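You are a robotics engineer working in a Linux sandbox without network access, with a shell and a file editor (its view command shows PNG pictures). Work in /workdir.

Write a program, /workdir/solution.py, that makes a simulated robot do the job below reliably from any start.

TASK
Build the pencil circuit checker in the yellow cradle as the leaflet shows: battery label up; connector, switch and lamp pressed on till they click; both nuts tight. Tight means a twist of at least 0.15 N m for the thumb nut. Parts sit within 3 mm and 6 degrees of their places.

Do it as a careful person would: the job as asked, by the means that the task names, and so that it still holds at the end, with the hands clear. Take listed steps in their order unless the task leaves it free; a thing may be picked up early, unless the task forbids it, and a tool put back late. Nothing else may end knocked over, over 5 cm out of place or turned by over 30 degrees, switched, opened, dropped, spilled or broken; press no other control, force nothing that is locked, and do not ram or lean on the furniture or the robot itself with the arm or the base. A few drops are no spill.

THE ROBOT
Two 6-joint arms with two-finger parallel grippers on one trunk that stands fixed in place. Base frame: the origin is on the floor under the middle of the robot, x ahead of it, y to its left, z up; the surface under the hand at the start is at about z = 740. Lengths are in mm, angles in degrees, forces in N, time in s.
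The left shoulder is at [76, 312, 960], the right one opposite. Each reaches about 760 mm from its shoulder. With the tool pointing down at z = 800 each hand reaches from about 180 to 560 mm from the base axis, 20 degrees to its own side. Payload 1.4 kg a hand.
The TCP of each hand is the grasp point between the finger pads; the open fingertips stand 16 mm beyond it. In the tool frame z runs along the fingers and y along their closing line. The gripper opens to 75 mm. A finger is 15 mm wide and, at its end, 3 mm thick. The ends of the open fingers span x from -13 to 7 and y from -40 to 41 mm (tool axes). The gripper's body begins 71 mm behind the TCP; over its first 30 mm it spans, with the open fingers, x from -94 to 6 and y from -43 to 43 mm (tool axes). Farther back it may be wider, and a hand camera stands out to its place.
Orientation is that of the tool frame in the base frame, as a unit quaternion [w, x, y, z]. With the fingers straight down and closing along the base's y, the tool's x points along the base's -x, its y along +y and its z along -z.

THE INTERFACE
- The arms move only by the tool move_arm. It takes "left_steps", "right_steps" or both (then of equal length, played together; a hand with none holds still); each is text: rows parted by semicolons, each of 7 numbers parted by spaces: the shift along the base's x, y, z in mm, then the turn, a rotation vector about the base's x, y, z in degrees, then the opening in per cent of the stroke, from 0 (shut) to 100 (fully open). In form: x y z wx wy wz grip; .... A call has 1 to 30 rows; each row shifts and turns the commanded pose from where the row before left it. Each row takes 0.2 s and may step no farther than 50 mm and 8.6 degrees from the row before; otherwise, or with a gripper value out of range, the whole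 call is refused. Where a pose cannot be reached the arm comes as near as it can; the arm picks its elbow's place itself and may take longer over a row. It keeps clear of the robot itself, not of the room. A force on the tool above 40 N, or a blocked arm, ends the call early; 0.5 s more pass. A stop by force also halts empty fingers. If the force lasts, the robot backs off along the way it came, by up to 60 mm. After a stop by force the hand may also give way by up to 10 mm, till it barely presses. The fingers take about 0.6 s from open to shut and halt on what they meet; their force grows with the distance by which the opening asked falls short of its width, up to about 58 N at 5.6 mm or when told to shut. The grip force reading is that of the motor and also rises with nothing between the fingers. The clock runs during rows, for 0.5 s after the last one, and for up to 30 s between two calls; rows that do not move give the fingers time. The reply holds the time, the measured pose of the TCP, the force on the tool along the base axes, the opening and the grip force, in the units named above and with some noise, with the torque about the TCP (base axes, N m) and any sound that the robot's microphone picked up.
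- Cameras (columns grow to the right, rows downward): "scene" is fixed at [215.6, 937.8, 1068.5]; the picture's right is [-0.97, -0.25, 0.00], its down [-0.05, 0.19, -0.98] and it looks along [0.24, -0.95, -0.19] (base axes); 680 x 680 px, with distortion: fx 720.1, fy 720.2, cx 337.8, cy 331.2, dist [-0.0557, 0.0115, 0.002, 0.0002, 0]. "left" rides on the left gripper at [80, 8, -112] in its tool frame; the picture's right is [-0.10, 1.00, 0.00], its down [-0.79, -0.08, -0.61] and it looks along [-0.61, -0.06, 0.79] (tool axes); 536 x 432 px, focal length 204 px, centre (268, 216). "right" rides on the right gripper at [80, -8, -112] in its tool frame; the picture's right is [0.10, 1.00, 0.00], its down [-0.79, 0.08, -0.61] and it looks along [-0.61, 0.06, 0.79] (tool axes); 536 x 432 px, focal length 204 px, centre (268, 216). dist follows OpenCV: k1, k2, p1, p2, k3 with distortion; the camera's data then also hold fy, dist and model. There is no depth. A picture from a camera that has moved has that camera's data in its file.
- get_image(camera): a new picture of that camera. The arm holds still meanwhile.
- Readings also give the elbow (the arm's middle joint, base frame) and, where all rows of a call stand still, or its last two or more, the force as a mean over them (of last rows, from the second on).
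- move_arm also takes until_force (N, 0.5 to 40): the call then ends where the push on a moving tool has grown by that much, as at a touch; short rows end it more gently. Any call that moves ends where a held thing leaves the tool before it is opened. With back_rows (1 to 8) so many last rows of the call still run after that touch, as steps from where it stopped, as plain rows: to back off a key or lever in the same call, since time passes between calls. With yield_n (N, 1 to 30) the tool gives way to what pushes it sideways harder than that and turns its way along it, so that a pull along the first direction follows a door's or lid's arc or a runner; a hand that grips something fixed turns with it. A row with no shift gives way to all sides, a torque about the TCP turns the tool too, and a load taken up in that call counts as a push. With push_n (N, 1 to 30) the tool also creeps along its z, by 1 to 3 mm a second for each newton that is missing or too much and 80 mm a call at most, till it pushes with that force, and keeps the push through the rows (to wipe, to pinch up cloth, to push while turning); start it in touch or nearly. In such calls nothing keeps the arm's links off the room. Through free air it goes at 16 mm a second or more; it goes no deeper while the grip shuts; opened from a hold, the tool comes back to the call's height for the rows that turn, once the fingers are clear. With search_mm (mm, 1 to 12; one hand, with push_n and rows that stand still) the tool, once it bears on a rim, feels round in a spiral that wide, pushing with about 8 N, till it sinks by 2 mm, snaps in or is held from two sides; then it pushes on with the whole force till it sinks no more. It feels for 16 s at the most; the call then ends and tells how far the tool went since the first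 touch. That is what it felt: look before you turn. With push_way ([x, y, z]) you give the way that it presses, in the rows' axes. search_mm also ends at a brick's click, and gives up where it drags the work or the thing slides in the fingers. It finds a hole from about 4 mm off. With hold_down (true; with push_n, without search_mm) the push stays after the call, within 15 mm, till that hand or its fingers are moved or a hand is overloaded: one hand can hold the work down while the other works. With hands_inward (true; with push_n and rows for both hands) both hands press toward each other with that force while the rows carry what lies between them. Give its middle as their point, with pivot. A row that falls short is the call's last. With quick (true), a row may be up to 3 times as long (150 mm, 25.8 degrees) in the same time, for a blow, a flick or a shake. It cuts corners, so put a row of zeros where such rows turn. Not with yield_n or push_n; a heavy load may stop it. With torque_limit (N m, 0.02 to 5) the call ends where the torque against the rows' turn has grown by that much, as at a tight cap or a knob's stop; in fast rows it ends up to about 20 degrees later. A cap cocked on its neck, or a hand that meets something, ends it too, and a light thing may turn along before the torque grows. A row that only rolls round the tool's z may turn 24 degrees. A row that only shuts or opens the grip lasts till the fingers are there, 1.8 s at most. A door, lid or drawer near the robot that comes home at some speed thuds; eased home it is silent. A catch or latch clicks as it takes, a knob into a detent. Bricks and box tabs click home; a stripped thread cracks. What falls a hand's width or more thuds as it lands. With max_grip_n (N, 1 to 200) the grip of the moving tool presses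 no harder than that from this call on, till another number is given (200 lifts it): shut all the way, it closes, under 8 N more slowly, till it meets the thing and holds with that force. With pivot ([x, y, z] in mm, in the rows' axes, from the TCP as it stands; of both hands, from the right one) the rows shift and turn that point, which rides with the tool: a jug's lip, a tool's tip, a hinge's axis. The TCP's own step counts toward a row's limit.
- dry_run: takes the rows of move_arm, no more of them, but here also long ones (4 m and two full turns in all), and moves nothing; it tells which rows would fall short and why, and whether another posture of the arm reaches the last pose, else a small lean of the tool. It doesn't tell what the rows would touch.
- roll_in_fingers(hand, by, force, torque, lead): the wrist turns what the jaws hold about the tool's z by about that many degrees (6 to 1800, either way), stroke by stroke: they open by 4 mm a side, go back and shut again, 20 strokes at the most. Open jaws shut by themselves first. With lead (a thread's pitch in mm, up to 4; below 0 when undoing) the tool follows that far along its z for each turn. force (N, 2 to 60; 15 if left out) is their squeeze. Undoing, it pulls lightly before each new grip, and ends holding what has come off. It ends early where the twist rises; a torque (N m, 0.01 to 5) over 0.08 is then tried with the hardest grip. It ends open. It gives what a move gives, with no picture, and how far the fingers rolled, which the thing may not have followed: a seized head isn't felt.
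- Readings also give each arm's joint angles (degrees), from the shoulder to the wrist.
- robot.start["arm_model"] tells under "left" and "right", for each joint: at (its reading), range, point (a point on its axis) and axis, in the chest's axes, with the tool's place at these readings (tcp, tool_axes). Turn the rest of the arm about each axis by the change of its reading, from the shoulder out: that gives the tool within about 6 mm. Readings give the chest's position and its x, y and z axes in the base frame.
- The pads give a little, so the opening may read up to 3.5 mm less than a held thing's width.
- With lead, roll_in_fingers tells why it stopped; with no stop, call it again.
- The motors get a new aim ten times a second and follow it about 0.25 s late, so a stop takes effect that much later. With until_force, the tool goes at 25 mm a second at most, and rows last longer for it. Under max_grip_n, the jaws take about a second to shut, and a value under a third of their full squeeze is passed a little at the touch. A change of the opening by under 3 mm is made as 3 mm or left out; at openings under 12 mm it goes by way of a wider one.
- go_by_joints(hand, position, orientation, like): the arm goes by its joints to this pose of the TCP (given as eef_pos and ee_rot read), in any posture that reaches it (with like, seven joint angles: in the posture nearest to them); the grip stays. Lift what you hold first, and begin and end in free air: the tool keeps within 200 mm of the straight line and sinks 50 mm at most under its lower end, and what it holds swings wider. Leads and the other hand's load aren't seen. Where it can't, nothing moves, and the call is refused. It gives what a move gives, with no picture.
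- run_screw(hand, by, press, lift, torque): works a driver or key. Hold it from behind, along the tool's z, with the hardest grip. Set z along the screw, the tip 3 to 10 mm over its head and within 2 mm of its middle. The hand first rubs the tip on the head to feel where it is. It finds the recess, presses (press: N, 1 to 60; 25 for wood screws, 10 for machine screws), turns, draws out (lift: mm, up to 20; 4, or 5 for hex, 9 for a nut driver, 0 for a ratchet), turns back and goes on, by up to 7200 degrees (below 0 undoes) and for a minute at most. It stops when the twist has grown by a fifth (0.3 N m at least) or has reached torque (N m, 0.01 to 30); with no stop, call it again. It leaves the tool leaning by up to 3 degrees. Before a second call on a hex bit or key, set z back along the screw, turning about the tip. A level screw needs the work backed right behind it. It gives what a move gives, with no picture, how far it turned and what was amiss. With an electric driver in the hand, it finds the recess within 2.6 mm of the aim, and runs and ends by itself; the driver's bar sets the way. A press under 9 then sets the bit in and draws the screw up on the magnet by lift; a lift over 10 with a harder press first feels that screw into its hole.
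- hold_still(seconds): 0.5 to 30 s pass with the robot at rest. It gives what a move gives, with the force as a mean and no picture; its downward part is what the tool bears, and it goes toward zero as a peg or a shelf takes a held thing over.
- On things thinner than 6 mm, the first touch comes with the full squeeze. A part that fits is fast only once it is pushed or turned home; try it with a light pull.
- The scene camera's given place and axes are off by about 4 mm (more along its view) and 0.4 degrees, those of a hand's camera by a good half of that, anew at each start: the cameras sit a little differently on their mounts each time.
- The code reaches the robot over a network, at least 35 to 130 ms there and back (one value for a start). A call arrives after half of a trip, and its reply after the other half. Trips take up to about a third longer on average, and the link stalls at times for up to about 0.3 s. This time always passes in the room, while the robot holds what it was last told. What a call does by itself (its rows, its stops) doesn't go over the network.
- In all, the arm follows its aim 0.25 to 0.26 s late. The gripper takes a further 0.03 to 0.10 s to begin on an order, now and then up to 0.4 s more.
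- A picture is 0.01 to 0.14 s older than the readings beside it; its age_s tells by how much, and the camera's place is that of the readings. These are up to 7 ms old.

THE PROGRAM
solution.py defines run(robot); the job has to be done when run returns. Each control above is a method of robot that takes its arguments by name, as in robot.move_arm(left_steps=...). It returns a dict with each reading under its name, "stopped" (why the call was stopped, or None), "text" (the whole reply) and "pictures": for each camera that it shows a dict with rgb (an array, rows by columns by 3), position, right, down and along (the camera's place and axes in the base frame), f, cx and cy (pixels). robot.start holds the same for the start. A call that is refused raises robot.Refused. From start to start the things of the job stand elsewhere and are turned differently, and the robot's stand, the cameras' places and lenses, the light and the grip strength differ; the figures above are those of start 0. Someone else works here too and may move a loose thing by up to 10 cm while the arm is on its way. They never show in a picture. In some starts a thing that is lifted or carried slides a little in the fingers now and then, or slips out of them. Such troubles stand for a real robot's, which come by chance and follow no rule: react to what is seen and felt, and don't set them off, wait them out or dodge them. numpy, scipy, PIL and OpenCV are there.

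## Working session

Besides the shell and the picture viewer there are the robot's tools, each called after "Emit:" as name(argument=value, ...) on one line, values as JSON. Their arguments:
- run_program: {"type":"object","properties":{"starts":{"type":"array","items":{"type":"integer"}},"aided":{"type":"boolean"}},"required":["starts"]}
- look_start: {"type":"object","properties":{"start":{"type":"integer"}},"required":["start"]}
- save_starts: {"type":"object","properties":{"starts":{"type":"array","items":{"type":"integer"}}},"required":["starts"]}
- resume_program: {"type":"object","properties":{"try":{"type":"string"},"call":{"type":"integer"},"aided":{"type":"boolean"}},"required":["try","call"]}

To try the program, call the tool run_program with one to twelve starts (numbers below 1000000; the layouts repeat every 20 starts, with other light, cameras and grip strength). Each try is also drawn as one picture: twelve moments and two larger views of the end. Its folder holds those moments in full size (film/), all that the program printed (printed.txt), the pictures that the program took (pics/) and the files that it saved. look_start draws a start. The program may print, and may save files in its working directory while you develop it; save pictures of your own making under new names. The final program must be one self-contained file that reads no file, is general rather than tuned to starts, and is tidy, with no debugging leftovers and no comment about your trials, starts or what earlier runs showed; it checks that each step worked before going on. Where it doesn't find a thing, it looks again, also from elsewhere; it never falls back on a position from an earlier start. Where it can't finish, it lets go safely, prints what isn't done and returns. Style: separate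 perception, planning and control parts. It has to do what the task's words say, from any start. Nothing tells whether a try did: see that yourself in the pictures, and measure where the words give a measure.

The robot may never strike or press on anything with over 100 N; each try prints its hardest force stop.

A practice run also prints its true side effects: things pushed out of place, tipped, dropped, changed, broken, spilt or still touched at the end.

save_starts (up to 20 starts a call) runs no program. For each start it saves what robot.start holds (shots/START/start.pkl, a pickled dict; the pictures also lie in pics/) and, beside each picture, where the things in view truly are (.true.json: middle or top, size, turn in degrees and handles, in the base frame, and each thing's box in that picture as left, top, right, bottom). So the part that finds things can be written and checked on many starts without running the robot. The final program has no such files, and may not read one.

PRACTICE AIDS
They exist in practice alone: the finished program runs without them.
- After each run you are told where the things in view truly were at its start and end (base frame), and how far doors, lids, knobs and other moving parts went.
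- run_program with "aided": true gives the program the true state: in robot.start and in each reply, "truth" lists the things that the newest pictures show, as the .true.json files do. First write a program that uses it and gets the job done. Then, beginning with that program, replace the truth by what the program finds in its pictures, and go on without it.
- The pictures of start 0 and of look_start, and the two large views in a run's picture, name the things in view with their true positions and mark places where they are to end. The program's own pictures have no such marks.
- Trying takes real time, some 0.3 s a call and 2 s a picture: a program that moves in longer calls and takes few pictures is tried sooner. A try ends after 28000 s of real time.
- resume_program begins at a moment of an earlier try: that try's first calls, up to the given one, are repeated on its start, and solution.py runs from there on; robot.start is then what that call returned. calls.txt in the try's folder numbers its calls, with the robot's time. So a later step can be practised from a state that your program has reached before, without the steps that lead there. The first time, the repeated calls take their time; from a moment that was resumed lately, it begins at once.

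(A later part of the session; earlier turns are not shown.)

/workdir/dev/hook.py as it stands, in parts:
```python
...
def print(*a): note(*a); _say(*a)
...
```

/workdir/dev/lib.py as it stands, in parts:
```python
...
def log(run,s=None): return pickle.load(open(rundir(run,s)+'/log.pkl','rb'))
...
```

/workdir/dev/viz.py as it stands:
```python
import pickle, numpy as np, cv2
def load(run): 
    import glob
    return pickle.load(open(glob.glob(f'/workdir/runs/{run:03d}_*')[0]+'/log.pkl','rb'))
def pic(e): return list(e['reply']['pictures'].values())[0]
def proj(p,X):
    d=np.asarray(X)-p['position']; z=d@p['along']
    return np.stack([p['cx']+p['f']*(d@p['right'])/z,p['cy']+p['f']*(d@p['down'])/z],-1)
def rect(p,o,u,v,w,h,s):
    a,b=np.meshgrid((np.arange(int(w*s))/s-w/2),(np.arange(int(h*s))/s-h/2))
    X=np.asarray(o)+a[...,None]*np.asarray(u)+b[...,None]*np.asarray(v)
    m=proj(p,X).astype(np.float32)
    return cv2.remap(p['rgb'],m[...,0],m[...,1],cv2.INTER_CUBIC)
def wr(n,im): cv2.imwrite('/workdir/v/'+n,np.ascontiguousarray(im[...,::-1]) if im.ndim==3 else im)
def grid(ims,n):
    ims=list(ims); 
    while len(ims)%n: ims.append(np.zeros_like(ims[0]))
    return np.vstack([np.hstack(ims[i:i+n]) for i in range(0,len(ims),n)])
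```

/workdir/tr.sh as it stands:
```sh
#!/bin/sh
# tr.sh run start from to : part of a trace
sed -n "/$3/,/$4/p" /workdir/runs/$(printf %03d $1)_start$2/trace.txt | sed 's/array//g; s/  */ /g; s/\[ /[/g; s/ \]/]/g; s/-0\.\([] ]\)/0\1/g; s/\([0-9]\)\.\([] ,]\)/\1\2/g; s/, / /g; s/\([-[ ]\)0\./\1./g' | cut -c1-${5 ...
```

Emit:
run_program(starts=[100,101,102,103,107,109,110,112,115,116,117,119], aided=true)

```text
start 100: the program ran to its end; ended at 161 s after 70 calls; force stops 0; side effects: none; picture: runs/016_start100/film.png
truly, at the start (base frame, mm): kit battery middle [574.0, 310.0, 761.0], turned -90.0 degrees; probe pencil middle [523.0, 230.0, 769.0], turned 0.0 degrees; probe pencil middle [523.0, 180.0, 769.0], turned 0.0 degrees; clamp bar middle [608.0, 148.0, 756.0], turned -160.0 degrees; clamp bar middle [571.0, -27.0, 756.0], turned 120.0 degrees; battery connector middle [475.0, 310.0, 759.0], turned -90.0 degrees; thumb nut middle [379.0, -13.0, 759.0], turned -135.0 degrees; thumb nut middle [390.0, -134.0, 759.0], turned 63.0 degrees; plug-in switch middle [441.0, -254.0, 765.0], turned 122.0 degrees; plug-in lamp middle [572.0, -270.0, 767.0], turned -27.0 degrees; checker cradle middle [503.0, 55.0, 773.0], turned -90.0 degrees; green work board middle [525.0, 55.0, 755.0], turned -90.0 degrees
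truly, at the end (base frame, mm): kit battery middle [523.0, 56.0, 766.0], turned -90.0 degrees; probe pencil middle [523.0, 230.0, 769.0], turned 4.0 degrees; probe pencil middle [523.0, 180.0, 769.0], turned 4.0 degrees; clamp bar middle [608.0, 148.0, 756.0], turned -160.0 degrees; clamp bar middle [571.0, -27.0, 756.0], turned 120.0 degrees; battery connector middle [475.0, 310.0, 759.0], turned -90.0 degrees; thumb nut middle [379.0, -13.0, 759.0], turned -135.0 degrees; thumb nut middle [390.0, -134.0, 759.0], turned 63.0 degrees; plug-in switch middle [441.0, -254.0, 765.0], turned 122.0 degrees; plug-in lamp middle [572.0, -270.0, 767.0], turned -27.0 degrees; grey school sock middle [412.0, 614.0, 748.0], its own corners (two of the hem, then the upper outer ends) [[447.0, 755.0, 749.0], [346.0, 620.0, 749.0], [422.0, 462.0, 750.0], [471.0, 490.0, 751.0]], the middle of its top edge [417.0, 642.0, 745.0], 100% lying open; sock tray middle [450.0, 613.0, 746.0], turned -90.0 degrees; grey school sock middle [496.0, 614.0, 748.0], its own corners (two of the hem, then the upper outer ends) [[531.0, 755.0, 749.0], [430.0, 620.0, 749.0], [506.0, 462.0, 750.0], [555.0, 490.0, 751.0]], the middle of its top edge [501.0, 642.0, 745.0], 100% lying open
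connector: no hand can take the connector
connector: no hand can take the connector
connector: no hand can take the connector
connector: no hand can take the connector
connector: no hand can take the connector
connector: no hand can take the connector
connector: no hand can take the connector
connector: no hand can take the connector
Stopped: the connector could not be fitted.  Not done: connector, right pencil, left pencil, far clamp bar, near clamp bar, far thumb nut, near thumb nut, switch, lamp

start 101: the program ran to its end; ended at 161 s after 74 calls; force stops 0; side effects: none; picture: runs/016_start101/film.png
truly, at the start (base frame, mm): kit battery middle [474.0, 210.0, 761.0], turned -90.0 degrees; probe pencil middle [423.0, 130.0, 769.0], turned -6.0 degrees; probe pencil middle [423.0, 80.0, 769.0], turned -6.0 degrees; clamp bar middle [552.0, -90.0, 756.0], turned 104.0 degrees; clamp bar middle [506.0, 115.0, 756.0], turned -170.0 degrees; battery connector middle [375.0, 210.0, 759.0], turned -90.0 degrees; thumb nut middle [557.0, 19.0, 759.0], turned 63.0 degrees; thumb nut middle [360.0, -210.0, 759.0], turned 90.0 degrees; plug-in switch middle [526.0, -267.0, 765.0], turned 137.0 degrees; plug-in lamp middle [348.0, -358.0, 767.0], turned 167.0 degrees; grey school sock middle [312.0, 514.0, 748.0], its own corners (two of the hem, then the upper outer ends) [[347.0, 655.0, 749.0], [246.0, 520.0, 749.0], [322.0, 362.0, 750.0], [371.0, 390.0, 751.0]], the middle of its top edge [317.0, 542.0, 745.0], 100% lying open; sock tray middle [350.0, 513.0, 746.0], turned -90.0 degrees; grey school sock middle [396.0, 514.0, 748.0], its own corners (two of the hem, then the upper outer ends) [[431.0, 655.0, 749.0], [330.0, 520.0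, 749.0], [406.0, 362.0, 750.0], [455.0, 390.0, 751.0]], the middle of its top edge [401.0, 542.0, 745.0], 100% lying open; pink wiping cloth middle [576.0, 458.0, 766.0], its own corners [[611.0, 370.0, 753.0], [599.0, 441.0, 745.0], [541.0, 581.0, 786.0], [614.0, 399.0, 777.0]], 24% lying open; washing tray middle [595.0, 513.0, 757.0], turned -90.0 degrees; blue wiping cloth middle [595.0, 600.0, 762.0], its own corners [[639.0, 583.0, 745.0], [583.0, 509.0, 746.0], [580.0, 638.0, 775.0], [653.0, 686.0, 757.0]], 24% lying open
truly, at the end (base frame, mm): kit battery middle [424.0, -45.0, 767.0], turned -89.0 degrees; probe pencil middle [423.0, 130.0, 769.0], turned 2.0 degrees; probe pencil middle [423.0, 80.0, 769.0], turned 2.0 degrees; clamp bar middle [552.0, -90.0, 756.0], turned 104.0 degrees; clamp bar middle [506.0, 115.0, 756.0], turned -170.0 degrees; battery connector middle [375.0, 210.0, 759.0], turned -90.0 degrees; thumb nut middle [557.0, 19.0, 759.0], turned 63.0 degrees; thumb nut middle [360.0, -210.0, 759.0], turned 90.0 degrees; plug-in switch middle [526.0, -267.0, 765.0], turned 137.0 degrees; plug-in lamp middle [348.0, -358.0, 767.0], turned 167.0 degrees; grey school sock middle [312.0, 514.0, 748.0], its own corners (two of the hem, then the upper outer ends) [[347.0, 655.0, 749.0], [246.0, 520.0, 749.0], [322.0, 362.0, 750.0], [371.0, 390.0, 751.0]], the middle of its top edge [317.0, 542.0, 745.0], 100% lying open; sock tray middle [350.0, 513.0, 746.0], turned -90.0 degrees; grey school sock middle [396.0, 514.0, 748.0], its own corners (two of the hem, then the upper outer ends) [[431.0, 655.0, 749.0], [330.0, 520.0, 749.0], [406.0, 362.0, 750.0], [455.0, 390.0, 751.0]], the middle of its top edge [401.0, 542.0, 745.0], 100% lying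 open; pink wiping cloth middle [576.0, 458.0, 766.0], its own corners [[611.0, 370.0, 753.0], [599.0, 441.0, 745.0], [541.0, 581.0, 786.0], [614.0, 399.0, 777.0]], 24% lying open; washing tray middle [595.0, 513.0, 757.0], turned -90.0 degrees; checker cradle middle [403.0, -45.0, 773.0], turned -90.0 degrees
connector: no hand can take the connector
connector: no hand can take the connector
connector: no hand can take the connector
connector: no hand can take the connector
connector: no hand can take the connector
connector: no hand can take the connector
connector: no hand can take the connector
connector: no hand can take the connector
Stopped: the connector could not be fitted.  Not done: connector, right pencil, left pencil, far clamp bar, near clamp bar, far thumb nut, near thumb nut, switch, lamp

start 102: the program ran to its end; ended at 1248 s after 857 calls; force stops 0; side effects: none; picture: runs/016_start102/film.png
truly, at the start (base frame, mm): kit battery middle [524.0, 260.0, 761.0], turned -90.0 degrees; probe pencil middle [473.0, 180.0, 769.0], turned -1.0 degrees; probe pencil middle [473.0, 130.0, 769.0], turned -1.0 degrees; clamp bar middle [594.0, -45.0, 756.0], turned 148.0 degrees; clamp bar middle [598.0, 38.0, 756.0], turned 51.0 degrees; battery connector middle [425.0, 260.0, 759.0], turned -90.0 degrees; thumb nut middle [330.0, -51.0, 759.0], turned 55.0 degrees; thumb nut middle [368.0, -151.0, 759.0], turned 146.0 degrees; plug-in switch middle [619.0, -216.0, 765.0], turned -12.0 degrees; plug-in lamp middle [554.0, -263.0, 767.0], turned 25.0 degrees; checker cradle middle [453.0, 5.0, 773.0], turned -90.0 degrees; green work board middle [475.0, 5.0, 755.0], turned -90.0 degrees; grey school sock middle [362.0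, 564.0, 748.0], its own corners (two of the hem, then the upper outer ends) [[397.0, 706.0, 749.0], [296.0, 570.0, 749.0], [372.0, 412.0, 750.0], [421.0, 440.0, 751.0]], the middle of its top edge [366.0, 592.0, 745.0], 100% lying open; grey school sock middle [446.0, 564.0, 748.0], its own corners (two of the hem, then the upper outer ends) [[481.0, 706.0, 749.0], [380.0, 570.0, 749.0], [456.0, 412.0, 750.0], [505.0, 440.0, 751.0]], the middle of its top edge [450.0, 592.0, 745.0], 100% lying open; sock tray middle [400.0, 563.0, 746.0], turned -90.0 degrees
truly, at the end (base frame, mm): kit battery middle [475.0, 4.0, 766.0], turned -91.0 degrees; probe pencil middle [507.0, 27.0, 771.0], turned 180.0 degrees; probe pencil middle [506.0, -19.0, 771.0], turned -179.0 degrees; clamp bar middle [433.0, 5.0, 779.0], turned 88.0 degrees; clamp bar middle [526.0, 4.0, 779.0], turned 89.0 degrees; battery connector middle [504.0, 4.0, 766.0], turned -91.0 degrees; thumb nut middle [432.0, 4.0, 790.0], turned -154.0 degrees; thumb nut middle [526.0, 3.0, 790.0], turned 75.0 degrees; plug-in switch middle [388.0, 20.0, 772.0], turned 89.0 degrees; plug-in lamp middle [388.0, -10.0, 775.0], turned 89.0 degrees; grey school sock middle [362.0, 564.0, 748.0], its own corners (two of the hem, then the upper outer ends) [[397.0, 706.0, 749.0], [296.0, 570.0, 749.0], [372.0, 412.0, 750.0], [421.0, 440.0, 751.0]], the middle of its top edge [366.0, 592.0, 745.0], 100% lying open; sock tray middle [400.0, 563.0, 746.0], turned -90.0 degrees; grey school sock middle [446.0, 564.0, 748.0], its own corners (two of the hem, then the upper outer ends) [[481.0, 706.0, 749.0], [380.0, 570.0, 749.0], [456.0, 412.0, 750.0], [505.0, 440.0, 751.0]], the middle of its top edge [450.0, 592.0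, 745.0], 100% lying open
connector: stopped in row 5 (left hand): the arm was blocked (hand on something outside); the commanded pose is now the measured one
near clamp bar: the clamp bar is not where it was
The circuit checker is built.

start 103: the program ran to its end; ended at 505 s after 266 calls; force stops 2, the hardest at 48 N; side effects: none; picture: runs/016_start103/film.png
truly, at the start (base frame, mm): kit battery middle [524.0, 160.0, 761.0], turned -90.0 degrees; probe pencil middle [473.0, 80.0, 769.0], turned -1.0 degrees; probe pencil middle [473.0, 30.0, 769.0], turned -1.0 degrees; clamp bar middle [523.0, -2.0, 756.0], turned -49.0 degrees; clamp bar middle [456.0, -187.0, 756.0], turned -93.0 degrees; battery connector middle [425.0, 160.0, 759.0], turned -90.0 degrees; thumb nut middle [369.0, -181.0, 759.0], turned -32.0 degrees; thumb nut middle [339.0, -275.0, 759.0], turned 166.0 degrees; plug-in switch middle [645.0, -353.0, 750.0], turned -94.0 degrees; plug-in lamp middle [479.0, -361.0, 767.0], turned 141.0 degrees; grey school sock middle [362.0, 464.0, 748.0], its own corners (two of the hem, then the upper outer ends) [[397.0, 605.0, 749.0], [296.0, 470.0, 749.0], [372.0, 312.0, 750.0], [421.0, 340.0, 751.0]], the middle of its top edge [367.0, 492.0, 745.0], 100% lying open; sock tray middle [400.0, 463.0, 746.0], turned -90.0 degrees; grey school sock middle [446.0, 464.0, 748.0], its own corners (two of the hem, then the upper outer ends) [[481.0, 605.0, 749.0], [380.0, 470.0, 749.0], [456.0, 312.0, 750.0], [505.0, 340.0, 751.0]], the middle of its top edge [451.0, 492.0, 745.0], 100% lying open; checker cradle middle [454.0, -95.0, 773.0], turned -90.0 degrees; green work board middle [475.0, -95.0, 755.0], turned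 -90.0 degrees; pink wiping cloth middle [626.0, 408.0, 766.0], its own corners [[661.0, 320.0, 753.0], [649.0, 391.0, 745.0], [591.0, 531.0, 786.0], [664.0, 349.0, 777.0]], 24% lying open
truly, at the end (base frame, mm): kit battery middle [351.0, 88.0, 761.0], turned -50.0 degrees; probe pencil middle [474.0, 80.0, 769.0], turned 0.0 degrees; probe pencil middle [474.0, 30.0, 769.0], turned 0.0 degrees; clamp bar middle [524.0, -2.0, 756.0], turned -49.0 degrees; clamp bar middle [456.0, -187.0, 756.0], turned -93.0 degrees; battery connector middle [365.0, 137.0, 757.0], turned 0.0 degrees; thumb nut middle [369.0, -181.0, 759.0], turned -32.0 degrees; thumb nut middle [339.0, -275.0, 759.0], turned 166.0 degrees; plug-in switch middle [645.0, -353.0, 750.0], turned -94.0 degrees; plug-in lamp middle [479.0, -361.0, 767.0], turned 141.0 degrees; grey school sock middle [362.0, 464.0, 748.0], its own corners (two of the hem, then the upper outer ends) [[397.0, 605.0, 749.0], [296.0, 470.0, 749.0], [372.0, 312.0, 750.0], [421.0, 340.0, 751.0]], the middle of its top edge [367.0, 492.0, 745.0], 100% lying open; sock tray middle [400.0, 463.0, 746.0], turned -90.0 degrees; grey school sock middle [446.0, 464.0, 748.0], its own corners (two of the hem, then the upper outer ends) [[481.0, 605.0, 749.0], [380.0, 470.0, 749.0], [456.0, 312.0, 750.0], [505.0, 340.0, 751.0]], the middle of its top edge [451.0, 492.0, 745.0], 100% lying open; pink wiping cloth middle [626.0, 408.0, 766.0], its own corners [[661.0, 320.0, 753.0], [649.0, 391.0, 745.0], [591.0, 531.0, 786.0], [664.0, 349.0, 777.0]], 24% lying open; washing tray middle [645.0, 463.0, 757.0], turned -90.0 degrees; checker cradle middle [454.0, -94.0, 773.0], turned -90.0 degrees
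battery: stopped in row 8 (left hand): the held thing left the tool; the commanded pose is now the measured one
connector: stopped in row 5 (right hand): the arm was blocked (hand on something outside); the commanded pose is now the measured one
connector: the fingers missed the connector
connector: the connector is not where it was
connector: stopped in row 2 (left hand): the force on the tool passed its limit at 43 N (the readings are from after the stop); the commanded pose is now the measured one
connector: stopped in row 3 (left hand): the force on the tool passed its limit at 48 N (the readings are from after the stop); the commanded pose is now the measured one
connector: the fingers missed the connector
Stopped: the connector could not be fitted.  Not done: connector, right pencil, left pencil, far clamp bar, near clamp bar, far thumb nut, near thumb nut, switch, lamp

start 107: the program ran to its end; ended at 141 s after 60 calls; force stops 0; side effects: tester cradle is still touched; picture: runs/016_start107/film.png
truly, at the start (base frame, mm): kit battery middle [474.0, 210.0, 761.0], turned -90.0 degrees; probe pencil middle [423.0, 130.0, 769.0], turned -2.0 degrees; probe pencil middle [423.0, 80.0, 769.0], turned -2.0 degrees; clamp bar middle [529.0, 82.0, 756.0], turned -173.0 degrees; clamp bar middle [380.0, -163.0, 756.0], turned -48.0 degrees; battery connector middle [375.0, 210.0, 759.0], turned -90.0 degrees; thumb nut middle [555.0, -65.0, 759.0], turned 61.0 degrees; thumb nut middle [392.0, -223.0, 759.0], turned 175.0 degrees; plug-in switch middle [355.0, -322.0, 765.0], turned 156.0 degrees; plug-in lamp middle [448.0, -347.0, 767.0], turned -78.0 degrees; checker cradle middle [403.0, -45.0, 773.0], turned -90.0 degrees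; green work board middle [425.0, -45.0, 755.0], turned -90.0 degrees; grey school sock middle [312.0, 514.0, 748.0], its own corners (two of the hem, then the upper outer ends) [[347.0, 655.0, 749.0], [246.0, 520.0, 749.0], [322.0, 362.0, 750.0], [371.0, 390.0, 751.0]], the middle of its top edge [317.0, 542.0, 745.0], 100% lying open; sock tray middle [350.0, 513.0, 746.0], turned -90.0 degrees; grey school sock middle [396.0, 514.0, 748.0], its own corners (two of the hem, then the upper outer ends) [[431.0, 655.0, 749.0], [330.0, 520.0, 749.0], [406.0, 362.0, 750.0], [455.0, 390.0, 751.0]], the middle of its top edge [401.0, 542.0, 745.0], 100% lying open; pink wiping cloth middle [576.0, 458.0, 766.0], its own corners [[611.0, 370.0, 753.0], [599.0, 441.0, 745.0], [541.0, 581.0, 786.0], [614.0, 399.0, 777.0]], 24% lying open
truly, at the end (base frame, mm): kit battery middle [253.0, 426.0, 954.0], turned -90.0 degrees; probe pencil middle [423.0, 130.0, 769.0], turned 6.0 degrees; probe pencil middle [423.0, 80.0, 769.0], turned 6.0 degrees; clamp bar middle [529.0, 82.0, 756.0], turned -173.0 degrees; clamp bar middle [380.0, -163.0, 756.0], turned -48.0 degrees; battery connector middle [375.0, 210.0, 759.0], turned -90.0 degrees; thumb nut middle [555.0, -65.0, 759.0], turned 61.0 degrees; thumb nut middle [392.0, -223.0, 759.0], turned 175.0 degrees; plug-in switch middle [355.0, -322.0, 765.0], turned 156.0 degrees; plug-in lamp middle [448.0, -347.0, 767.0], turned -78.0 degrees; checker cradle middle [235.0, 426.0, 965.0], turned -90.0 degrees; grey school sock middle [312.0, 514.0, 748.0], its own corners (two of the hem, then the upper outer ends) [[347.0, 655.0, 749.0], [246.0, 520.0, 749.0], [322.0, 362.0, 750.0], [371.0, 390.0, 751.0]], the middle of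 its top edge [317.0, 542.0, 745.0], 100% lying open; sock tray middle [350.0, 513.0, 746.0], turned -90.0 degrees; grey school sock middle [396.0, 514.0, 748.0], its own corners (two of the hem, then the upper outer ends) [[431.0, 655.0, 749.0], [330.0, 520.0, 749.0], [406.0, 362.0, 750.0], [455.0, 390.0, 751.0]], the middle of its top edge [401.0, 542.0, 745.0], 100% lying open; washing tray middle [595.0, 513.0, 757.0], turned -90.0 degrees
connector: no hand can take the connector
connector: no hand can take the connector
connector: no hand can take the connector
connector: no hand can take the connector
connector: no hand can take the connector
connector: no hand can take the connector
connector: no hand can take the connector
connector: no hand can take the connector
Stopped: the connector could not be fitted.  Not done: connector, right pencil, left pencil, far clamp bar, near clamp bar, far thumb nut, near thumb nut, switch, lamp

start 109: the program ran to its end; ended at 1006 s after 695 calls; force stops 0; side effects: none; picture: runs/016_start109/film.png
truly, at the start (base frame, mm): kit battery middle [424.0, 260.0, 761.0], turned -90.0 degrees; probe pencil middle [373.0, 180.0, 769.0], turned -4.0 degrees; probe pencil middle [373.0, 130.0, 769.0], turned -4.0 degrees; clamp bar middle [206.0, 44.0, 747.0], turned -89.0 degrees; clamp bar middle [497.0, 10.0, 756.0], turned 13.0 degrees; battery connector middle [325.0, 260.0, 759.0], turned -90.0 degrees; thumb nut middle [450.0, 74.0, 759.0], turned -32.0 degrees; thumb nut middle [279.0, -161.0, 759.0], turned -164.0 degrees; plug-in switch middle [310.0, -223.0, 765.0], turned -70.0 degrees; plug-in lamp middle [312.0, -297.0, 767.0], turned -153.0 degrees; checker cradle middle [353.0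, 5.0, 773.0], turned -90.0 degrees; green work board middle [375.0, 5.0, 755.0], turned -90.0 degrees; circuit checker leaflet middle [671.0, -4.0, 873.0], turned -90.0 degrees
truly, at the end (base frame, mm): kit battery middle [373.0, 5.0, 766.0], turned -90.0 degrees; probe pencil middle [405.0, 27.0, 771.0], turned 3.0 degrees; probe pencil middle [405.0, -19.0, 771.0], turned 2.0 degrees; clamp bar middle [331.0, 5.0, 779.0], turned 89.0 degrees; clamp bar middle [425.0, 4.0, 779.0], turned -91.0 degrees; battery connector middle [402.0, 4.0, 766.0], turned -90.0 degrees; thumb nut middle [331.0, 5.0, 790.0], turned 88.0 degrees; thumb nut middle [425.0, 4.0, 790.0], turned 109.0 degrees; plug-in switch middle [287.0, 20.0, 772.0], turned -91.0 degrees; plug-in lamp middle [287.0, -10.0, 775.0], turned -91.0 degrees; grey school sock middle [262.0, 564.0, 748.0], its own corners (two of the hem, then the upper outer ends) [[297.0, 705.0, 749.0], [196.0, 570.0, 749.0], [272.0, 412.0, 750.0], [321.0, 440.0, 751.0]], the middle of its top edge [267.0, 592.0, 745.0], 100% lying open; sock tray middle [300.0, 563.0, 746.0], turned -90.0 degrees; grey school sock middle [346.0, 564.0, 748.0], its own corners (two of the hem, then the upper outer ends) [[381.0, 705.0, 749.0], [280.0, 570.0, 749.0], [356.0, 412.0, 750.0], [405.0, 440.0, 751.0]], the middle of its top edge [351.0, 592.0, 745.0], 100% lying open; washing tray middle [545.0, 563.0, 757.0], turned -90.0 degrees; shirt tub middle [590.0, -605.0, 775.0], turned 0.0 degrees; orange t-shirt middle [609.0, -591.0, 779.0], its own corners (two of the hem, then the upper outer ends) [[669.0, -567.0, 745.0], [618.0, -614.0, 745.0], [501.0, -581.0, 745.0], [584.0, -552.0, 745.0]], the middle of its top edge [593.0,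 -569.0, 820.0], 17% lying open
The circuit checker is built.

start 110: the program ran to its end; ended at 721 s after 505 calls; force stops 0; side effects: none; picture: runs/016_start110/film.png
truly, at the start (base frame, mm): kit battery middle [424.0, 360.0, 761.0], turned -90.0 degrees; probe pencil middle [373.0, 280.0, 769.0], turned -3.0 degrees; probe pencil middle [373.0, 230.0, 769.0], turned -3.0 degrees; clamp bar middle [436.0, 9.0, 756.0], turned 41.0 degrees; clamp bar middle [277.0, 5.0, 756.0], turned -67.0 degrees; battery connector middle [325.0, 360.0, 759.0], turned -90.0 degrees; thumb nut middle [432.0, 167.0, 759.0], turned -175.0 degrees; thumb nut middle [334.0, -63.0, 759.0], turned 75.0 degrees; plug-in switch middle [237.0, -154.0, 765.0], turned -87.0 degrees; plug-in lamp middle [256.0, -190.0, 767.0], turned -45.0 degrees; checker cradle middle [353.0, 105.0, 773.0], turned -90.0 degrees; green work board middle [375.0, 105.0, 755.0], turned -90.0 degrees; circuit checker leaflet middle [669.0, 36.0, 873.0], turned -94.0 degrees
truly, at the end (base frame, mm): kit battery middle [374.0, 105.0, 766.0], turned -91.0 degrees; probe pencil middle [406.0, 128.0, 771.0], turned 176.0 degrees; probe pencil middle [405.0, 82.0, 771.0], turned 176.0 degrees; clamp bar middle [425.0, 105.0, 779.0], turned 89.0 degrees; clamp bar middle [332.0, 106.0, 779.0], turned -91.0 degrees; battery connector middle [403.0, 104.0, 766.0], turned -91.0 degrees; thumb nut middle [425.0, 104.0, 790.0], turned -29.0 degrees; thumb nut middle [331.0, 105.0, 790.0], turned 89.0 degrees; plug-in switch middle [288.0, 121.0, 772.0], turned -91.0 degrees; plug-in lamp middle [287.0, 91.0, 775.0], turned -91.0 degrees; checker cradle middle [354.0, 105.0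, 773.0], turned -91.0 degrees; green work board middle [375.0, 105.0, 755.0], turned -90.0 degrees; shirt tub middle [590.0, -505.0, 775.0], turned 0.0 degrees; orange t-shirt middle [609.0, -491.0, 779.0], its own corners (two of the hem, then the upper outer ends) [[669.0, -466.0, 745.0], [618.0, -514.0, 745.0], [501.0, -480.0, 745.0], [584.0, -452.0, 745.0]], the middle of its top edge [593.0, -469.0, 820.0], 17% lying open; washing tray middle [545.0, 663.0, 757.0], turned -90.0 degrees
The circuit checker is built.

start 112: the program ran to its end; ended at 522 s after 314 calls; force stops 0; side effects: none; picture: runs/016_start112/film.png
truly, at the start (base frame, mm): kit battery middle [374.0, 310.0, 761.0], turned -90.0 degrees; probe pencil middle [323.0, 230.0, 769.0], turned 0.0 degrees; probe pencil middle [323.0, 180.0, 769.0], turned 0.0 degrees; clamp bar middle [371.0, 131.0, 756.0], turned 15.0 degrees; clamp bar middle [426.0, 60.0, 756.0], turned -95.0 degrees; battery connector middle [275.0, 310.0, 759.0], turned -90.0 degrees; thumb nut middle [219.0, -81.0, 759.0], turned 22.0 degrees; thumb nut middle [344.0, -106.0, 759.0], turned -15.0 degrees; plug-in switch middle [428.0, -210.0, 765.0], turned 131.0 degrees; plug-in lamp middle [471.0, -188.0, 767.0], turned -150.0 degrees; checker cradle middle [303.0, 55.0, 773.0], turned -90.0 degrees; green work board middle [325.0, 55.0, 755.0], turned -90.0 degrees; circuit checker leaflet middle [636.0, 21.0, 873.0], turned -94.0 degrees; pink wiping cloth middle [476.0, 558.0, 766.0], its own corners [[511.0, 470.0, 753.0], [499.0, 541.0, 745.0], [441.0, 681.0, 786.0], [514.0, 499.0, 777.0]], 24% lying open
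truly, at the end (base frame, mm): kit battery middle [323.0, 55.0, 767.0], turned -90.0 degrees; probe pencil middle [323.0, 230.0, 769.0], turned 5.0 degrees; probe pencil middle [323.0, 180.0, 769.0], turned 5.0 degrees; clamp bar middle [371.0, 131.0, 756.0], turned 16.0 degrees; clamp bar middle [426.0, 60.0, 756.0], turned -95.0 degrees; battery connector middle [373.0, 313.0, 759.0], turned -150.0 degrees; thumb nut middle [219.0, -81.0, 759.0], turned 22.0 degrees; thumb nut middle [344.0, -106.0, 759.0], turned -15.0 degrees; plug-in switch middle [428.0, -210.0, 765.0], turned 131.0 degrees; plug-in lamp middle [471.0, -188.0, 767.0], turned -150.0 degrees; grey school sock middle [296.0, 614.0, 748.0], its own corners (two of the hem, then the upper outer ends) [[331.0, 755.0, 749.0], [230.0, 620.0, 749.0], [306.0, 462.0, 750.0], [355.0, 490.0, 751.0]], the middle of its top edge [301.0, 642.0, 745.0], 100% lying open; sock tray middle [250.0, 613.0, 746.0], turned -90.0 degrees; pink wiping cloth middle [476.0, 558.0, 766.0], its own corners [[511.0, 470.0, 753.0], [499.0, 541.0, 745.0], [441.0, 681.0, 786.0], [514.0, 499.0, 777.0]], 24% lying open; shirt tub middle [540.0, -555.0, 775.0], turned 0.0 degrees; orange t-shirt middle [559.0, -541.0, 779.0], its own corners (two of the hem, then the upper outer ends) [[619.0, -517.0, 745.0], [568.0, -564.0, 745.0], [451.0, -531.0, 745.0], [534.0, -502.0, 745.0]], the middle of its top edge [543.0, -519.0, 820.0], 17% lying open; washing tray middle [495.0, 613.0, 757.0], turned -90.0 degrees
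connector: right hand out of reach, approached as far as the arm can
connector: right hand out of reach, approached as far as the arm can
connector: right hand out of reach, approached as far as the arm can
connector: right hand out of reach, approached as far as the arm can
connector: stopped in row 7 (left hand): the held thing left the tool; the commanded pose is now the measured one
connector: right hand out of reach, approached as far as the arm can
connector: right hand out of reach, approached as far as the arm can
Stopped: the connector could not be fitted.  Not done: connector, right pencil, left pencil, far clamp bar, near clamp bar, far thumb nut, near thumb nut, switch, lamp

start 115: the program ran to its end; ended at 1154 s after 861 calls; force stops 0; side effects: none; picture: runs/016_start115/film.png
truly, at the start (base frame, mm): kit battery middle [474.0, 210.0, 761.0], turned -90.0 degrees; probe pencil middle [423.0, 130.0, 769.0], turned -4.0 degrees; probe pencil middle [423.0, 80.0, 769.0], turned -4.0 degrees; clamp bar middle [547.0, -90.0, 756.0], turned 29.0 degrees; clamp bar middle [319.0, -144.0, 756.0], turned -81.0 degrees; battery connector middle [375.0, 210.0, 759.0], turned -90.0 degrees; thumb nut middle [511.0, 10.0, 759.0], turned -165.0 degrees; thumb nut middle [389.0, -204.0, 759.0], turned 9.0 degrees; plug-in switch middle [429.0, -401.0, 748.0], turned 159.0 degrees; plug-in lamp middle [307.0, -359.0, 767.0], turned 30.0 degrees; checker cradle middle [404.0, -45.0, 773.0], turned -90.0 degrees; green work board middle [425.0, -45.0, 755.0], turned -90.0 degrees; grey school sock middle [312.0, 514.0, 748.0], its own corners (two of the hem, then the upper outer ends) [[347.0, 656.0, 749.0], [246.0, 520.0,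 749.0], [322.0, 362.0, 750.0], [371.0, 390.0, 751.0]], the middle of its top edge [316.0, 542.0, 745.0], 100% lying open; sock tray middle [350.0, 513.0, 746.0], turned -90.0 degrees; grey school sock middle [396.0, 514.0, 748.0], its own corners (two of the hem, then the upper outer ends) [[431.0, 656.0, 749.0], [330.0, 520.0, 749.0], [406.0, 362.0, 750.0], [455.0, 390.0, 751.0]], the middle of its top edge [400.0, 542.0, 745.0], 100% lying open; pink wiping cloth middle [576.0, 459.0, 766.0], its own corners [[610.0, 371.0, 753.0], [599.0, 441.0, 745.0], [541.0, 581.0, 786.0], [614.0, 399.0, 777.0]], 24% lying open
truly, at the end (base frame, mm): kit battery middle [404.0, -44.0, 766.0], turned -87.0 degrees; probe pencil middle [435.0, -19.0, 771.0], turned 3.0 degrees; probe pencil middle [437.0, -65.0, 771.0], turned 3.0 degrees; clamp bar middle [455.0, -41.0, 779.0], turned 92.0 degrees; clamp bar middle [362.0, -46.0, 779.0], turned -88.0 degrees; battery connector middle [435.0, -42.0, 765.0], turned -87.0 degrees; thumb nut middle [456.0, -42.0, 790.0], turned -173.0 degrees; thumb nut middle [362.0, -45.0, 790.0], turned -49.0 degrees; plug-in switch middle [317.0, -33.0, 772.0], turned -88.0 degrees; plug-in lamp middle [318.0, -63.0, 774.0], turned 92.0 degrees; grey school sock middle [312.0, 514.0, 748.0], its own corners (two of the hem, then the upper outer ends) [[347.0, 656.0, 749.0], [246.0, 520.0, 749.0], [322.0, 362.0, 750.0], [371.0, 390.0, 751.0]], the middle of its top edge [316.0, 542.0, 745.0], 100% lying open; sock tray middle [350.0, 513.0, 746.0], turned -90.0 degrees; grey school sock middle [396.0, 514.0, 748.0], its own corners (two of the hem, then the upper outer ends) [[431.0, 656.0, 749.0], [330.0, 520.0, 749.0], [406.0, 362.0, 750.0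], [455.0, 390.0, 751.0]], the middle of its top edge [400.0, 542.0, 745.0], 100% lying open; pink wiping cloth middle [576.0, 459.0, 766.0], its own corners [[610.0, 371.0, 753.0], [599.0, 441.0, 745.0], [541.0, 581.0, 786.0], [614.0, 399.0, 777.0]], 24% lying open; washing tray middle [595.0, 513.0, 757.0], turned -90.0 degrees
near thumb nut: the thumb nut does not go in
The circuit checker is built.

start 116: the program ran to its end; ended at 858 s after 621 calls; force stops 0; side effects: none; picture: runs/016_start116/film.png
truly, at the start (base frame, mm): kit battery middle [424.0, 160.0, 761.0], turned -90.0 degrees; probe pencil middle [373.0, 80.0, 769.0], turned 1.0 degrees; probe pencil middle [373.0, 30.0, 769.0], turned 1.0 degrees; clamp bar middle [479.0, -174.0, 756.0], turned 36.0 degrees; clamp bar middle [389.0, -185.0, 756.0], turned 68.0 degrees; battery connector middle [325.0, 160.0, 759.0], turned -90.0 degrees; thumb nut middle [240.0, -204.0, 759.0], turned -99.0 degrees; thumb nut middle [338.0, -262.0, 759.0], turned 124.0 degrees; plug-in switch middle [395.0, -354.0, 765.0], turned 29.0 degrees; plug-in lamp middle [498.0, -385.0, 767.0], turned 36.0 degrees; checker cradle middle [353.0, -95.0, 773.0], turned -90.0 degrees; green work board middle [375.0, -95.0, 755.0], turned -90.0 degrees
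truly, at the end (base frame, mm): kit battery middle [374.0, -95.0, 766.0], turned -90.0 degrees; probe pencil middle [408.0, -73.0, 771.0], turned -5.0 degrees; probe pencil middle [405.0, -119.0, 771.0], turned -4.0 degrees; clamp bar middle [425.0, -96.0, 779.0], turned -92.0 degrees; clamp bar middle [332.0, -95.0, 779.0], turned 89.0 degrees; battery connector middle [403.0, -95.0, 766.0], turned -90.0 degrees; thumb nut middle [331.0, -95.0, 790.0], turned 127.0 degrees; thumb nut middle [425.0, -96.0, 790.0], turned -98.0 degrees; plug-in switch middle [287.0, -79.0, 772.0], turned 89.0 degrees; plug-in lamp middle [287.0, -109.0, 775.0], turned 89.0 degrees; grey school sock middle [262.0, 464.0, 748.0], its own corners (two of the hem, then the upper outer ends) [[297.0, 605.0, 749.0], [196.0, 470.0, 749.0], [272.0, 312.0, 750.0], [321.0, 340.0, 751.0]], the middle of its top edge [267.0, 492.0, 745.0], 100% lying open; sock tray middle [300.0, 463.0, 746.0], turned -90.0 degrees; grey school sock middle [346.0, 464.0, 748.0], its own corners (two of the hem, then the upper outer ends) [[381.0, 605.0, 749.0], [280.0, 470.0, 749.0], [356.0, 312.0, 750.0], [405.0, 340.0, 751.0]], the middle of its top edge [351.0, 492.0, 745.0], 100% lying open; pink wiping cloth middle [526.0, 408.0, 766.0], its own corners [[561.0, 320.0, 753.0], [549.0, 391.0, 745.0], [491.0, 531.0, 786.0], [564.0, 349.0, 777.0]], 24% lying open; washing tray middle [545.0, 463.0, 757.0], turned -90.0 degrees; checker cradle middle [354.0, -95.0, 773.0], turned -91.0 degrees
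The circuit checker is built.

start 117: the program ran to its end; ended at 839 s after 579 calls; force stops 0; side effects: none; picture: runs/016_start117/film.png
truly, at the start (base frame, mm): kit battery middle [424.0, 210.0, 761.0], turned -90.0 degrees; probe pencil middle [373.0, 130.0, 769.0], turned -1.0 degrees; probe pencil middle [373.0, 80.0, 769.0], turned -1.0 degrees; clamp bar middle [498.0, -65.0, 756.0], turned 154.0 degrees; clamp bar middle [503.0, 17.0, 756.0], turned -110.0 degrees; battery connector middle [325.0, 210.0, 759.0], turned -90.0 degrees; thumb nut middle [390.0, -163.0, 759.0], turned -140.0 degrees; thumb nut middle [243.0, -200.0, 759.0], turned -111.0 degrees; plug-in switch middle [453.0, -316.0, 765.0], turned -95.0 degrees; plug-in lamp middle [404.0, -392.0, 756.0], turned -23.0 degrees; checker cradle middle [354.0, -45.0, 773.0], turned -90.0 degrees; green work board middle [375.0, -45.0, 755.0], turned -90.0 degrees; circuit checker leaflet middle [681.0, -101.0, 873.0], turned -89.0 degrees; grey school sock middle [346.0, 514.0, 748.0], its own corners (two of the hem, then the upper outer ends) [[381.0, 656.0, 749.0], [280.0, 520.0, 749.0], [356.0, 362.0, 750.0], [405.0, 390.0, 751.0]], the middle of its top edge [350.0, 542.0, 745.0], 100% lying open; grey school sock middle [262.0, 514.0, 748.0], its own corners (two of the hem, then the upper outer ends) [[297.0, 656.0, 749.0], [196.0, 520.0, 749.0], [272.0, 362.0, 750.0], [321.0, 390.0, 751.0]], the middle of its top edge [266.0, 542.0, 745.0], 100% lying open; pink wiping cloth middle [526.0, 459.0, 766.0], its own corners [[560.0, 371.0, 753.0], [549.0, 441.0, 745.0], [491.0, 581.0, 786.0], [564.0, 399.0, 777.0]], 24% lying open
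truly, at the end (base frame, mm): kit battery middle [373.0, -45.0, 766.0], turned -90.0 degrees; probe pencil middle [405.0, -68.0, 771.0], turned 160.0 degrees; probe pencil middle [405.0, -22.0, 771.0], turned 167.0 degrees; clamp bar middle [425.0, -45.0, 779.0], turned 90.0 degrees; clamp bar middle [331.0, -45.0, 779.0], turned 90.0 degrees; battery connector middle [403.0, -45.0, 766.0], turned -90.0 degrees; thumb nut middle [425.0, -45.0, 790.0], turned -171.0 degrees; thumb nut middle [331.0, -45.0, 790.0], turned 42.0 degrees; plug-in switch middle [287.0, -31.0, 772.0], turned -90.0 degrees; plug-in lamp middle [287.0, -60.0, 775.0], turned -90.0 degrees; sock tray middle [300.0, 513.0, 746.0], turned -90.0 degrees; washing tray middle [545.0, 513.0, 757.0], turned -90.0 degrees; orange t-shirt middle [609.0, -641.0, 779.0], its own corners (two of the hem, then the upper outer ends) [[669.0, -616.0, 745.0], [618.0, -664.0, 745.0], [501.0, -630.0, 745.0], [585.0, -602.0, 745.0]], the middle of its top edge [593.0, -619.0, 820.0], 17% lying open; shirt tub middle [590.0, -655.0, 775.0], turned 0.0 degrees; checker cradle middle [354.0, -45.0, 773.0], turned -90.0 degrees; green work board middle [375.0, -45.0, 755.0], turned -90.0 degrees
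The circuit checker is built.

start 119: the program ran to its end; ended at 1599 s after 1405 calls; force stops 0; side effects: none; picture: runs/016_start119/film.png
truly, at the start (base frame, mm): kit battery middle [424.0, 210.0, 761.0], turned -90.0 degrees; probe pencil middle [373.0, 130.0, 769.0], turned -4.0 degrees; probe pencil middle [373.0, 80.0, 769.0], turned -4.0 degrees; clamp bar middle [250.0, -178.0, 756.0], turned -11.0 degrees; clamp bar middle [507.0, -166.0, 756.0], turned -123.0 degrees; battery connector middle [325.0, 210.0, 759.0], turned -90.0 degrees; thumb nut middle [494.0, 51.0, 759.0], turned -80.0 degrees; thumb nut middle [327.0, -207.0, 759.0], turned 47.0 degrees; plug-in switch middle [276.0, -363.0, 765.0], turned 100.0 degrees; plug-in lamp middle [266.0, -270.0, 767.0], turned 10.0 degrees; checker cradle middle [353.0, -45.0, 773.0], turned -90.0 degrees; green work board middle [375.0, -45.0, 755.0], turned -90.0 degrees; circuit checker leaflet middle [688.0, -63.0, 873.0], turned -101.0 degrees
truly, at the end (base frame, mm): kit battery middle [242.0, -57.0, 771.0], turned -86.0 degrees; probe pencil middle [334.0, 128.0, 769.0], turned 7.0 degrees; probe pencil middle [339.0, 78.0, 769.0], turned 7.0 degrees; clamp bar middle [242.0, -191.0, 756.0], turned -5.0 degrees; clamp bar middle [496.0, -153.0, 756.0], turned -117.0 degrees; battery connector middle [327.0, 209.0, 759.0], turned -90.0 degrees; thumb nut middle [462.0, 61.0, 759.0], turned -74.0 degrees; thumb nut middle [322.0, -212.0, 759.0], turned 53.0 degrees; plug-in switch middle [286.0, -372.0, 765.0], turned 105.0 degrees; plug-in lamp middle [272.0, -299.0, 760.0], turned 15.0 degrees; grey school sock middle [262.0, 514.0, 748.0], its own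 corners (two of the hem, then the upper outer ends) [[297.0, 655.0, 749.0], [196.0, 520.0, 749.0], [272.0, 362.0, 750.0], [321.0, 390.0, 751.0]], the middle of its top edge [267.0, 542.0, 745.0], 100% lying open; sock tray middle [300.0, 513.0, 746.0], turned -90.0 degrees; grey school sock middle [346.0, 514.0, 748.0], its own corners (two of the hem, then the upper outer ends) [[381.0, 655.0, 749.0], [280.0, 520.0, 749.0], [356.0, 362.0, 750.0], [405.0, 390.0, 751.0]], the middle of its top edge [351.0, 542.0, 745.0], 100% lying open; pink wiping cloth middle [526.0, 458.0, 766.0], its own corners [[561.0, 370.0, 753.0], [549.0, 441.0, 745.0], [491.0, 581.0, 786.0], [564.0, 399.0, 777.0]], 24% lying open; washing tray middle [545.0, 513.0, 757.0], turned -90.0 degrees; checker cradle middle [222.0, -58.0, 776.0], turned -86.0 degrees
connector: the connector does not go in
connector: the connector does not click home
connector: the connector does not click home
connector: the connector does not click home
connector: the connector does not click home
connector: the connector does not click home
connector: the connector does not click home
connector: the connector does not click home
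Stopped: the connector could not be fitted.  Not done: connector, right pencil, left pencil, far clamp bar, near clamp bar, far thumb nut, near thumb nut, switch, lamp
```

```bash
cd /workdir
grep -h "FITTED battery" runs/016_*/trace.txt | cut -c1-100; ./tr.sh 16 107 "STEP battery" "STEP connector" 170 | grep -v "watch\|recheck\|seat" | tail -22;  ./tr.sh 16 107 "STEP battery" "STEP connector" 250 | grep plan
```

```text
  FITTED battery [-0.62  0.69  0.    0.    0.    0.15] 0.64 0.54
  FITTED battery [0.41 0.19 0.   0.   0.   0.29] 0.59 0.56
  FITTED battery [-1.23  0.02  0.    0.    0.   -1.01] 0.25 -0.53
  FITTED battery [ 0.88 -0.6   0.    0.    0.   -0.09] 0.69 0.62
  FITTED battery [ 0.14  0.44  0.    0.    0.   -1.63] 0.25 -0.23
  FITTED battery [-0.04  0.73  0.    0.    0.   -0.06] 0.56 0.62
  FITTED battery [-0.36  0.2   0.    0.    0.   -0.2 ] 0.62 0.71
  FITTED battery [-0.46 -0.2   0.    0.    0.   -0.2 ] 0.52 0.68
  FITTED battery [-0.63  0.68  0.    0.    0.    0.14] 0.73 0.62
  FITTED battery [0.03 0.12 0.   0.   0.   0.22] 0.61 0.57
  FITTED battery [ 0.24 -0.08  0.    0.    0.   -0.45] 0.52 0.65
  FITTED battery [ 0.51  0.09  0.    0.    0.   -0.1 ] 0.59 0.56
 #45 t=91/191 l 19 [-46.7 -249.7 27.9 1.3 -.1 .3] g18 F [.1 .0 -.4] T [-.02 .01 .0] w 25.5 56.8 
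 #46 look [-5 .6 48.2] off [-.5 .2 -.1 0 0 0] 
 #47 t=94/196 l 10 [-.6 -.6 -10.3 -.3 -.3 .6] g18 F [-.7 -1.0 -.4] T [.04 .02 -.02] w 25.5 57.1 
 #48 look [-4.5 1.4 37.5] off [.4 .8 -.6 0 0 -.1] 
 line up [-.92 -1.45 .52 .02 -.07 -.33]
 #49 t=96/200 l 10 [-.8 -1.2 .5 0 -.1 -.3] g18 F [-1.0 2.1 .8] T [-.02 .01 .03] w 25.5 57.5 
 #50 look [-5.5 -.2 37.3] off [-.1 -.4 .3 0 0 0] 
 line up [.05 .15 .73 -.31 -.13 -.23]
 #51 t=98/204 l 3 [0 .3 -4 -.2 -.1 -.1] g18 F [.3 .4 .5] T [.0 -.04 .01] w 25.5 57.1 
 #52 look [-5.4 -.3 33.8] off [-.1 .2 -.2 .1 0 0] 
 lowered 7.3 [-.1 .28 .09 -.21 -.12 -.24] .0
 #53 t=99/207 l 3 [-.1 .2 -4.2 -.1 -.1 -.1] g18 F [1.5 -1.1 -1.0] T [.03 -.04 -.06] w 25.5 57.0 
 #54 look [-6.5 .5 26.8] off [-.7 0 -.8 .1 .1 -.1] 
 lowered 3.2 [1.04 -.56 2.98 -.03 -.14 -.24] -2.9
 #55 t=101/211 l 3 [.3 -.2 -4.2 0 -.2 -.1] g18 F [-2.2 1.3 3.5] T [.0 .05 .03] w 25.5 57.0 
 #56 look [-6.4 .4 26.5] off [-.4 -.2 .1 0 -.1 0] 
 lowered -1.0 [.97 -.46 -.93 -.02 -.21 .1] 1.0
 #57 t=103/216 l 5 [0 0 0 0 0 0] g31 F [-1.42 1.38 .73] T [.0 -.02 .01] w 30.8 56.9 
 #58 t=105/219 l 5 [.5 -.1 28.9 -.2 .1 .1] g31 F [.8 -.5 -1.1] T [.0 -.02 .01] w 30.8 57.9 
 #59 look [-5.6 0 47.3] off [-.2 .9 -1.3 .2 .1 .1] 
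 FITTED battery [.14 .44 0 0 0 -1.63] .25 -.23
STEP connector
 plan battery True 19.8 ('left' 'open 39/26' ([-3.68 0  13.72]) 'pick z,x' ([.26 0  -.97]) ([-.97 0  -.26]) 'put' ([-2.5 0  13.7]) ([0 0 1]) ([.26 0  -.97]) ([-.97 0  -.26]))
```

```bash
cd /workdir && cat dev/lib.py | head -40; cat > dev/tru.py <<'E'
import pickle,sys,numpy as np
# tru.py run start name from to : true pose of a part (mat frame) at each view where it changed
run,start,name=sys.argv[1:4]; a,b=map(int,sys.argv[4:6]) if len(sys.argv)>4 else (0,9999)
L=pickle.load(open(f'/workdir/runs/{int(run):03d}_start{start}/log.pkl','rb')); last={}; board=None
for e in L:
    if e['kind']!='view' or not e['truth']: continue
    for t in e['truth']:
        if 'work board' in t['name']: board=np.r_[t['middle'][:2],752]
    if not a<=e['n']<=b: continue
    for t in e['truth']:
        if name in t['name']:
            p=np.array(t['middle'])-board; key=t.get('id',t['name'])
            if all(np.abs(p-q).max()>0.45 for q in last.setdefault(key,[])[-2:]):
                last[key].append(p); print(e['n'],p.round(1),{k:v for k,v in t.items() if k not in ('name','middle','box','handles')})
E
python3 dev/tru.py 16 101 "kit battery" 40 | tail -4; python3 dev/tru.py 16 112 "kit battery" 40 | tail -3;  python3 dev/tru.py 16 100 "kit battery" 40 | tail -2
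```

```text
import glob,pickle,json,time,sys
sys.path.insert(0,'/workdir/dev')
for _f in sorted(glob.glob('/workdir/src/*.py')): exec(compile(open(_f).read(),_f,'exec'))
from viz import wr,grid
np.set_printoptions(suppress=True,linewidth=200,precision=2)
def start(s): return pickle.load(open(f'/workdir/shots/{s}/start.pkl','rb'))
def truth(s):
    th={}
    for c in ('scene','left','right'):
        for t in json.load(open(f'/workdir/shots/{s}/pics/000_{c}.true.json'))['things']: th[(t['name'],tuple(t['centre']))]=t
    return list(th.values())
def overlay(v,bodies,size=500,pad=8,flip=True,screens=(),dots=True):
    pts=np.vstack([v.project(apply(fr,visible_edges(v,sol,fr,list(screens))[0])) for sol,fr in bodies])
    allp=np.vstack([v.project(apply(fr,s.corners)) for sol,fr in bodies for s in sol])
    c=(allp.min(0)+allp.max(0))/2; w=(allp.max(0)-allp.min(0)).max()+2*pad; s=size/w
    M=np.array([[s,0,size/2-s*c[0]],[0,s,size/2-s*c[1]]])
    im=np.clip(cv2.warpAffine(v.rgb,M,(size,size),flags=cv2.INTER_CUBIC),0,255).astype(np.uint8)
    if dots:
        for p in pts*s+M[:,2]: cv2.circle(im,(int(round(p[0])),int(round(p[1]))),1,(255,0,255),-1)
    return np.ascontiguousarray(im[::-1,::-1] if flip else im)
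PAL=np.uint8([(30,120,80),(0,0,0),(255,255,255),(255,0,0),(0,0,255),(255,220,0),(200,150,110),(150,150,150)])
def rundir(run,s=None): return sorted(glob.glob(f'/workdir/runs/{run:03d}_*'+('' if s is None else f'start{s}')))[0]
def log(run,s=None): return pickle.load(open(rundir(run,s)+'/log.pkl','rb'))
def picture(d,n,side):
    if n:
        calls=[int(l.split()[0]) for l in open(d+'/calls.txt') if 'get_image' in l]
        files=sorted(int(f.split('/')[-1].split('_')[0]) for f in glob.glob(d+'/pics/*.png'))
        n=files[calls.index(n)-len(calls)]
    p=json.load(open(f'{d}/pics/{n:03d}_{side}.json')); p['rgb']=cv2.imread(f'{d}/pics/{n:03d}_{side}.png')[...,::-1].copy(); return p
def views(run,s=None,only=None):
    d=rundir(run,s); out={}
    for e in log(run,s):
        if e['kind']=='view' and (only is None or e['n'] in only):
            try: p=picture(d,e['n'],e['side'])
            except FileNotFoundError: continue
            v=View(p,e['camera']); v.registered=e['registered']; v.screens=gripper_bodies(e['tool'],e['opening']); v.e=e; v.pic=p; out[e['n']]=v
    return out
def board_of(s): return np.array([t for t in truth(s%20) if 'board' in t['name']][0]['centre'])*[1,1,0]+[0,0,752]
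def crop(v,c,r=22,size=160,img=None,interp=cv2.INTER_CUBIC):
    p=v.project(np.array(c,float)); w=2*r*v.focal/((c-v.eye)@v.camera[:3,2]); s=size/wTraceback (most recent call last):
  File "/workdir/dev/tru.py", line 3, in <module>
    run,start,name=sys.argv[1:4]; a,b=map(int,sys.argv[4:6]) if len(sys.argv)>4 else (0,9999)
                                  ^^^
ValueError: not enough values to unpack (expected 2, got 1)
Traceback (most recent call last):
  File "/workdir/dev/tru.py", line 3, in <module>
    run,start,name=sys.argv[1:4]; a,b=map(int,sys.argv[4:6]) if len(sys.argv)>4 else (0,9999)
                                  ^^^
ValueError: not enough values to unpack (expected 2, got 1)
Traceback (most recent call last):
  File "/workdir/dev/tru.py", line 3, in <module>
    run,start,name=sys.argv[1:4]; a,b=map(int,sys.argv[4:6]) if len(sys.argv)>4 else (0,9999)
                                  ^^^
ValueError: not enough values to unpack (expected 2, got 1)
```

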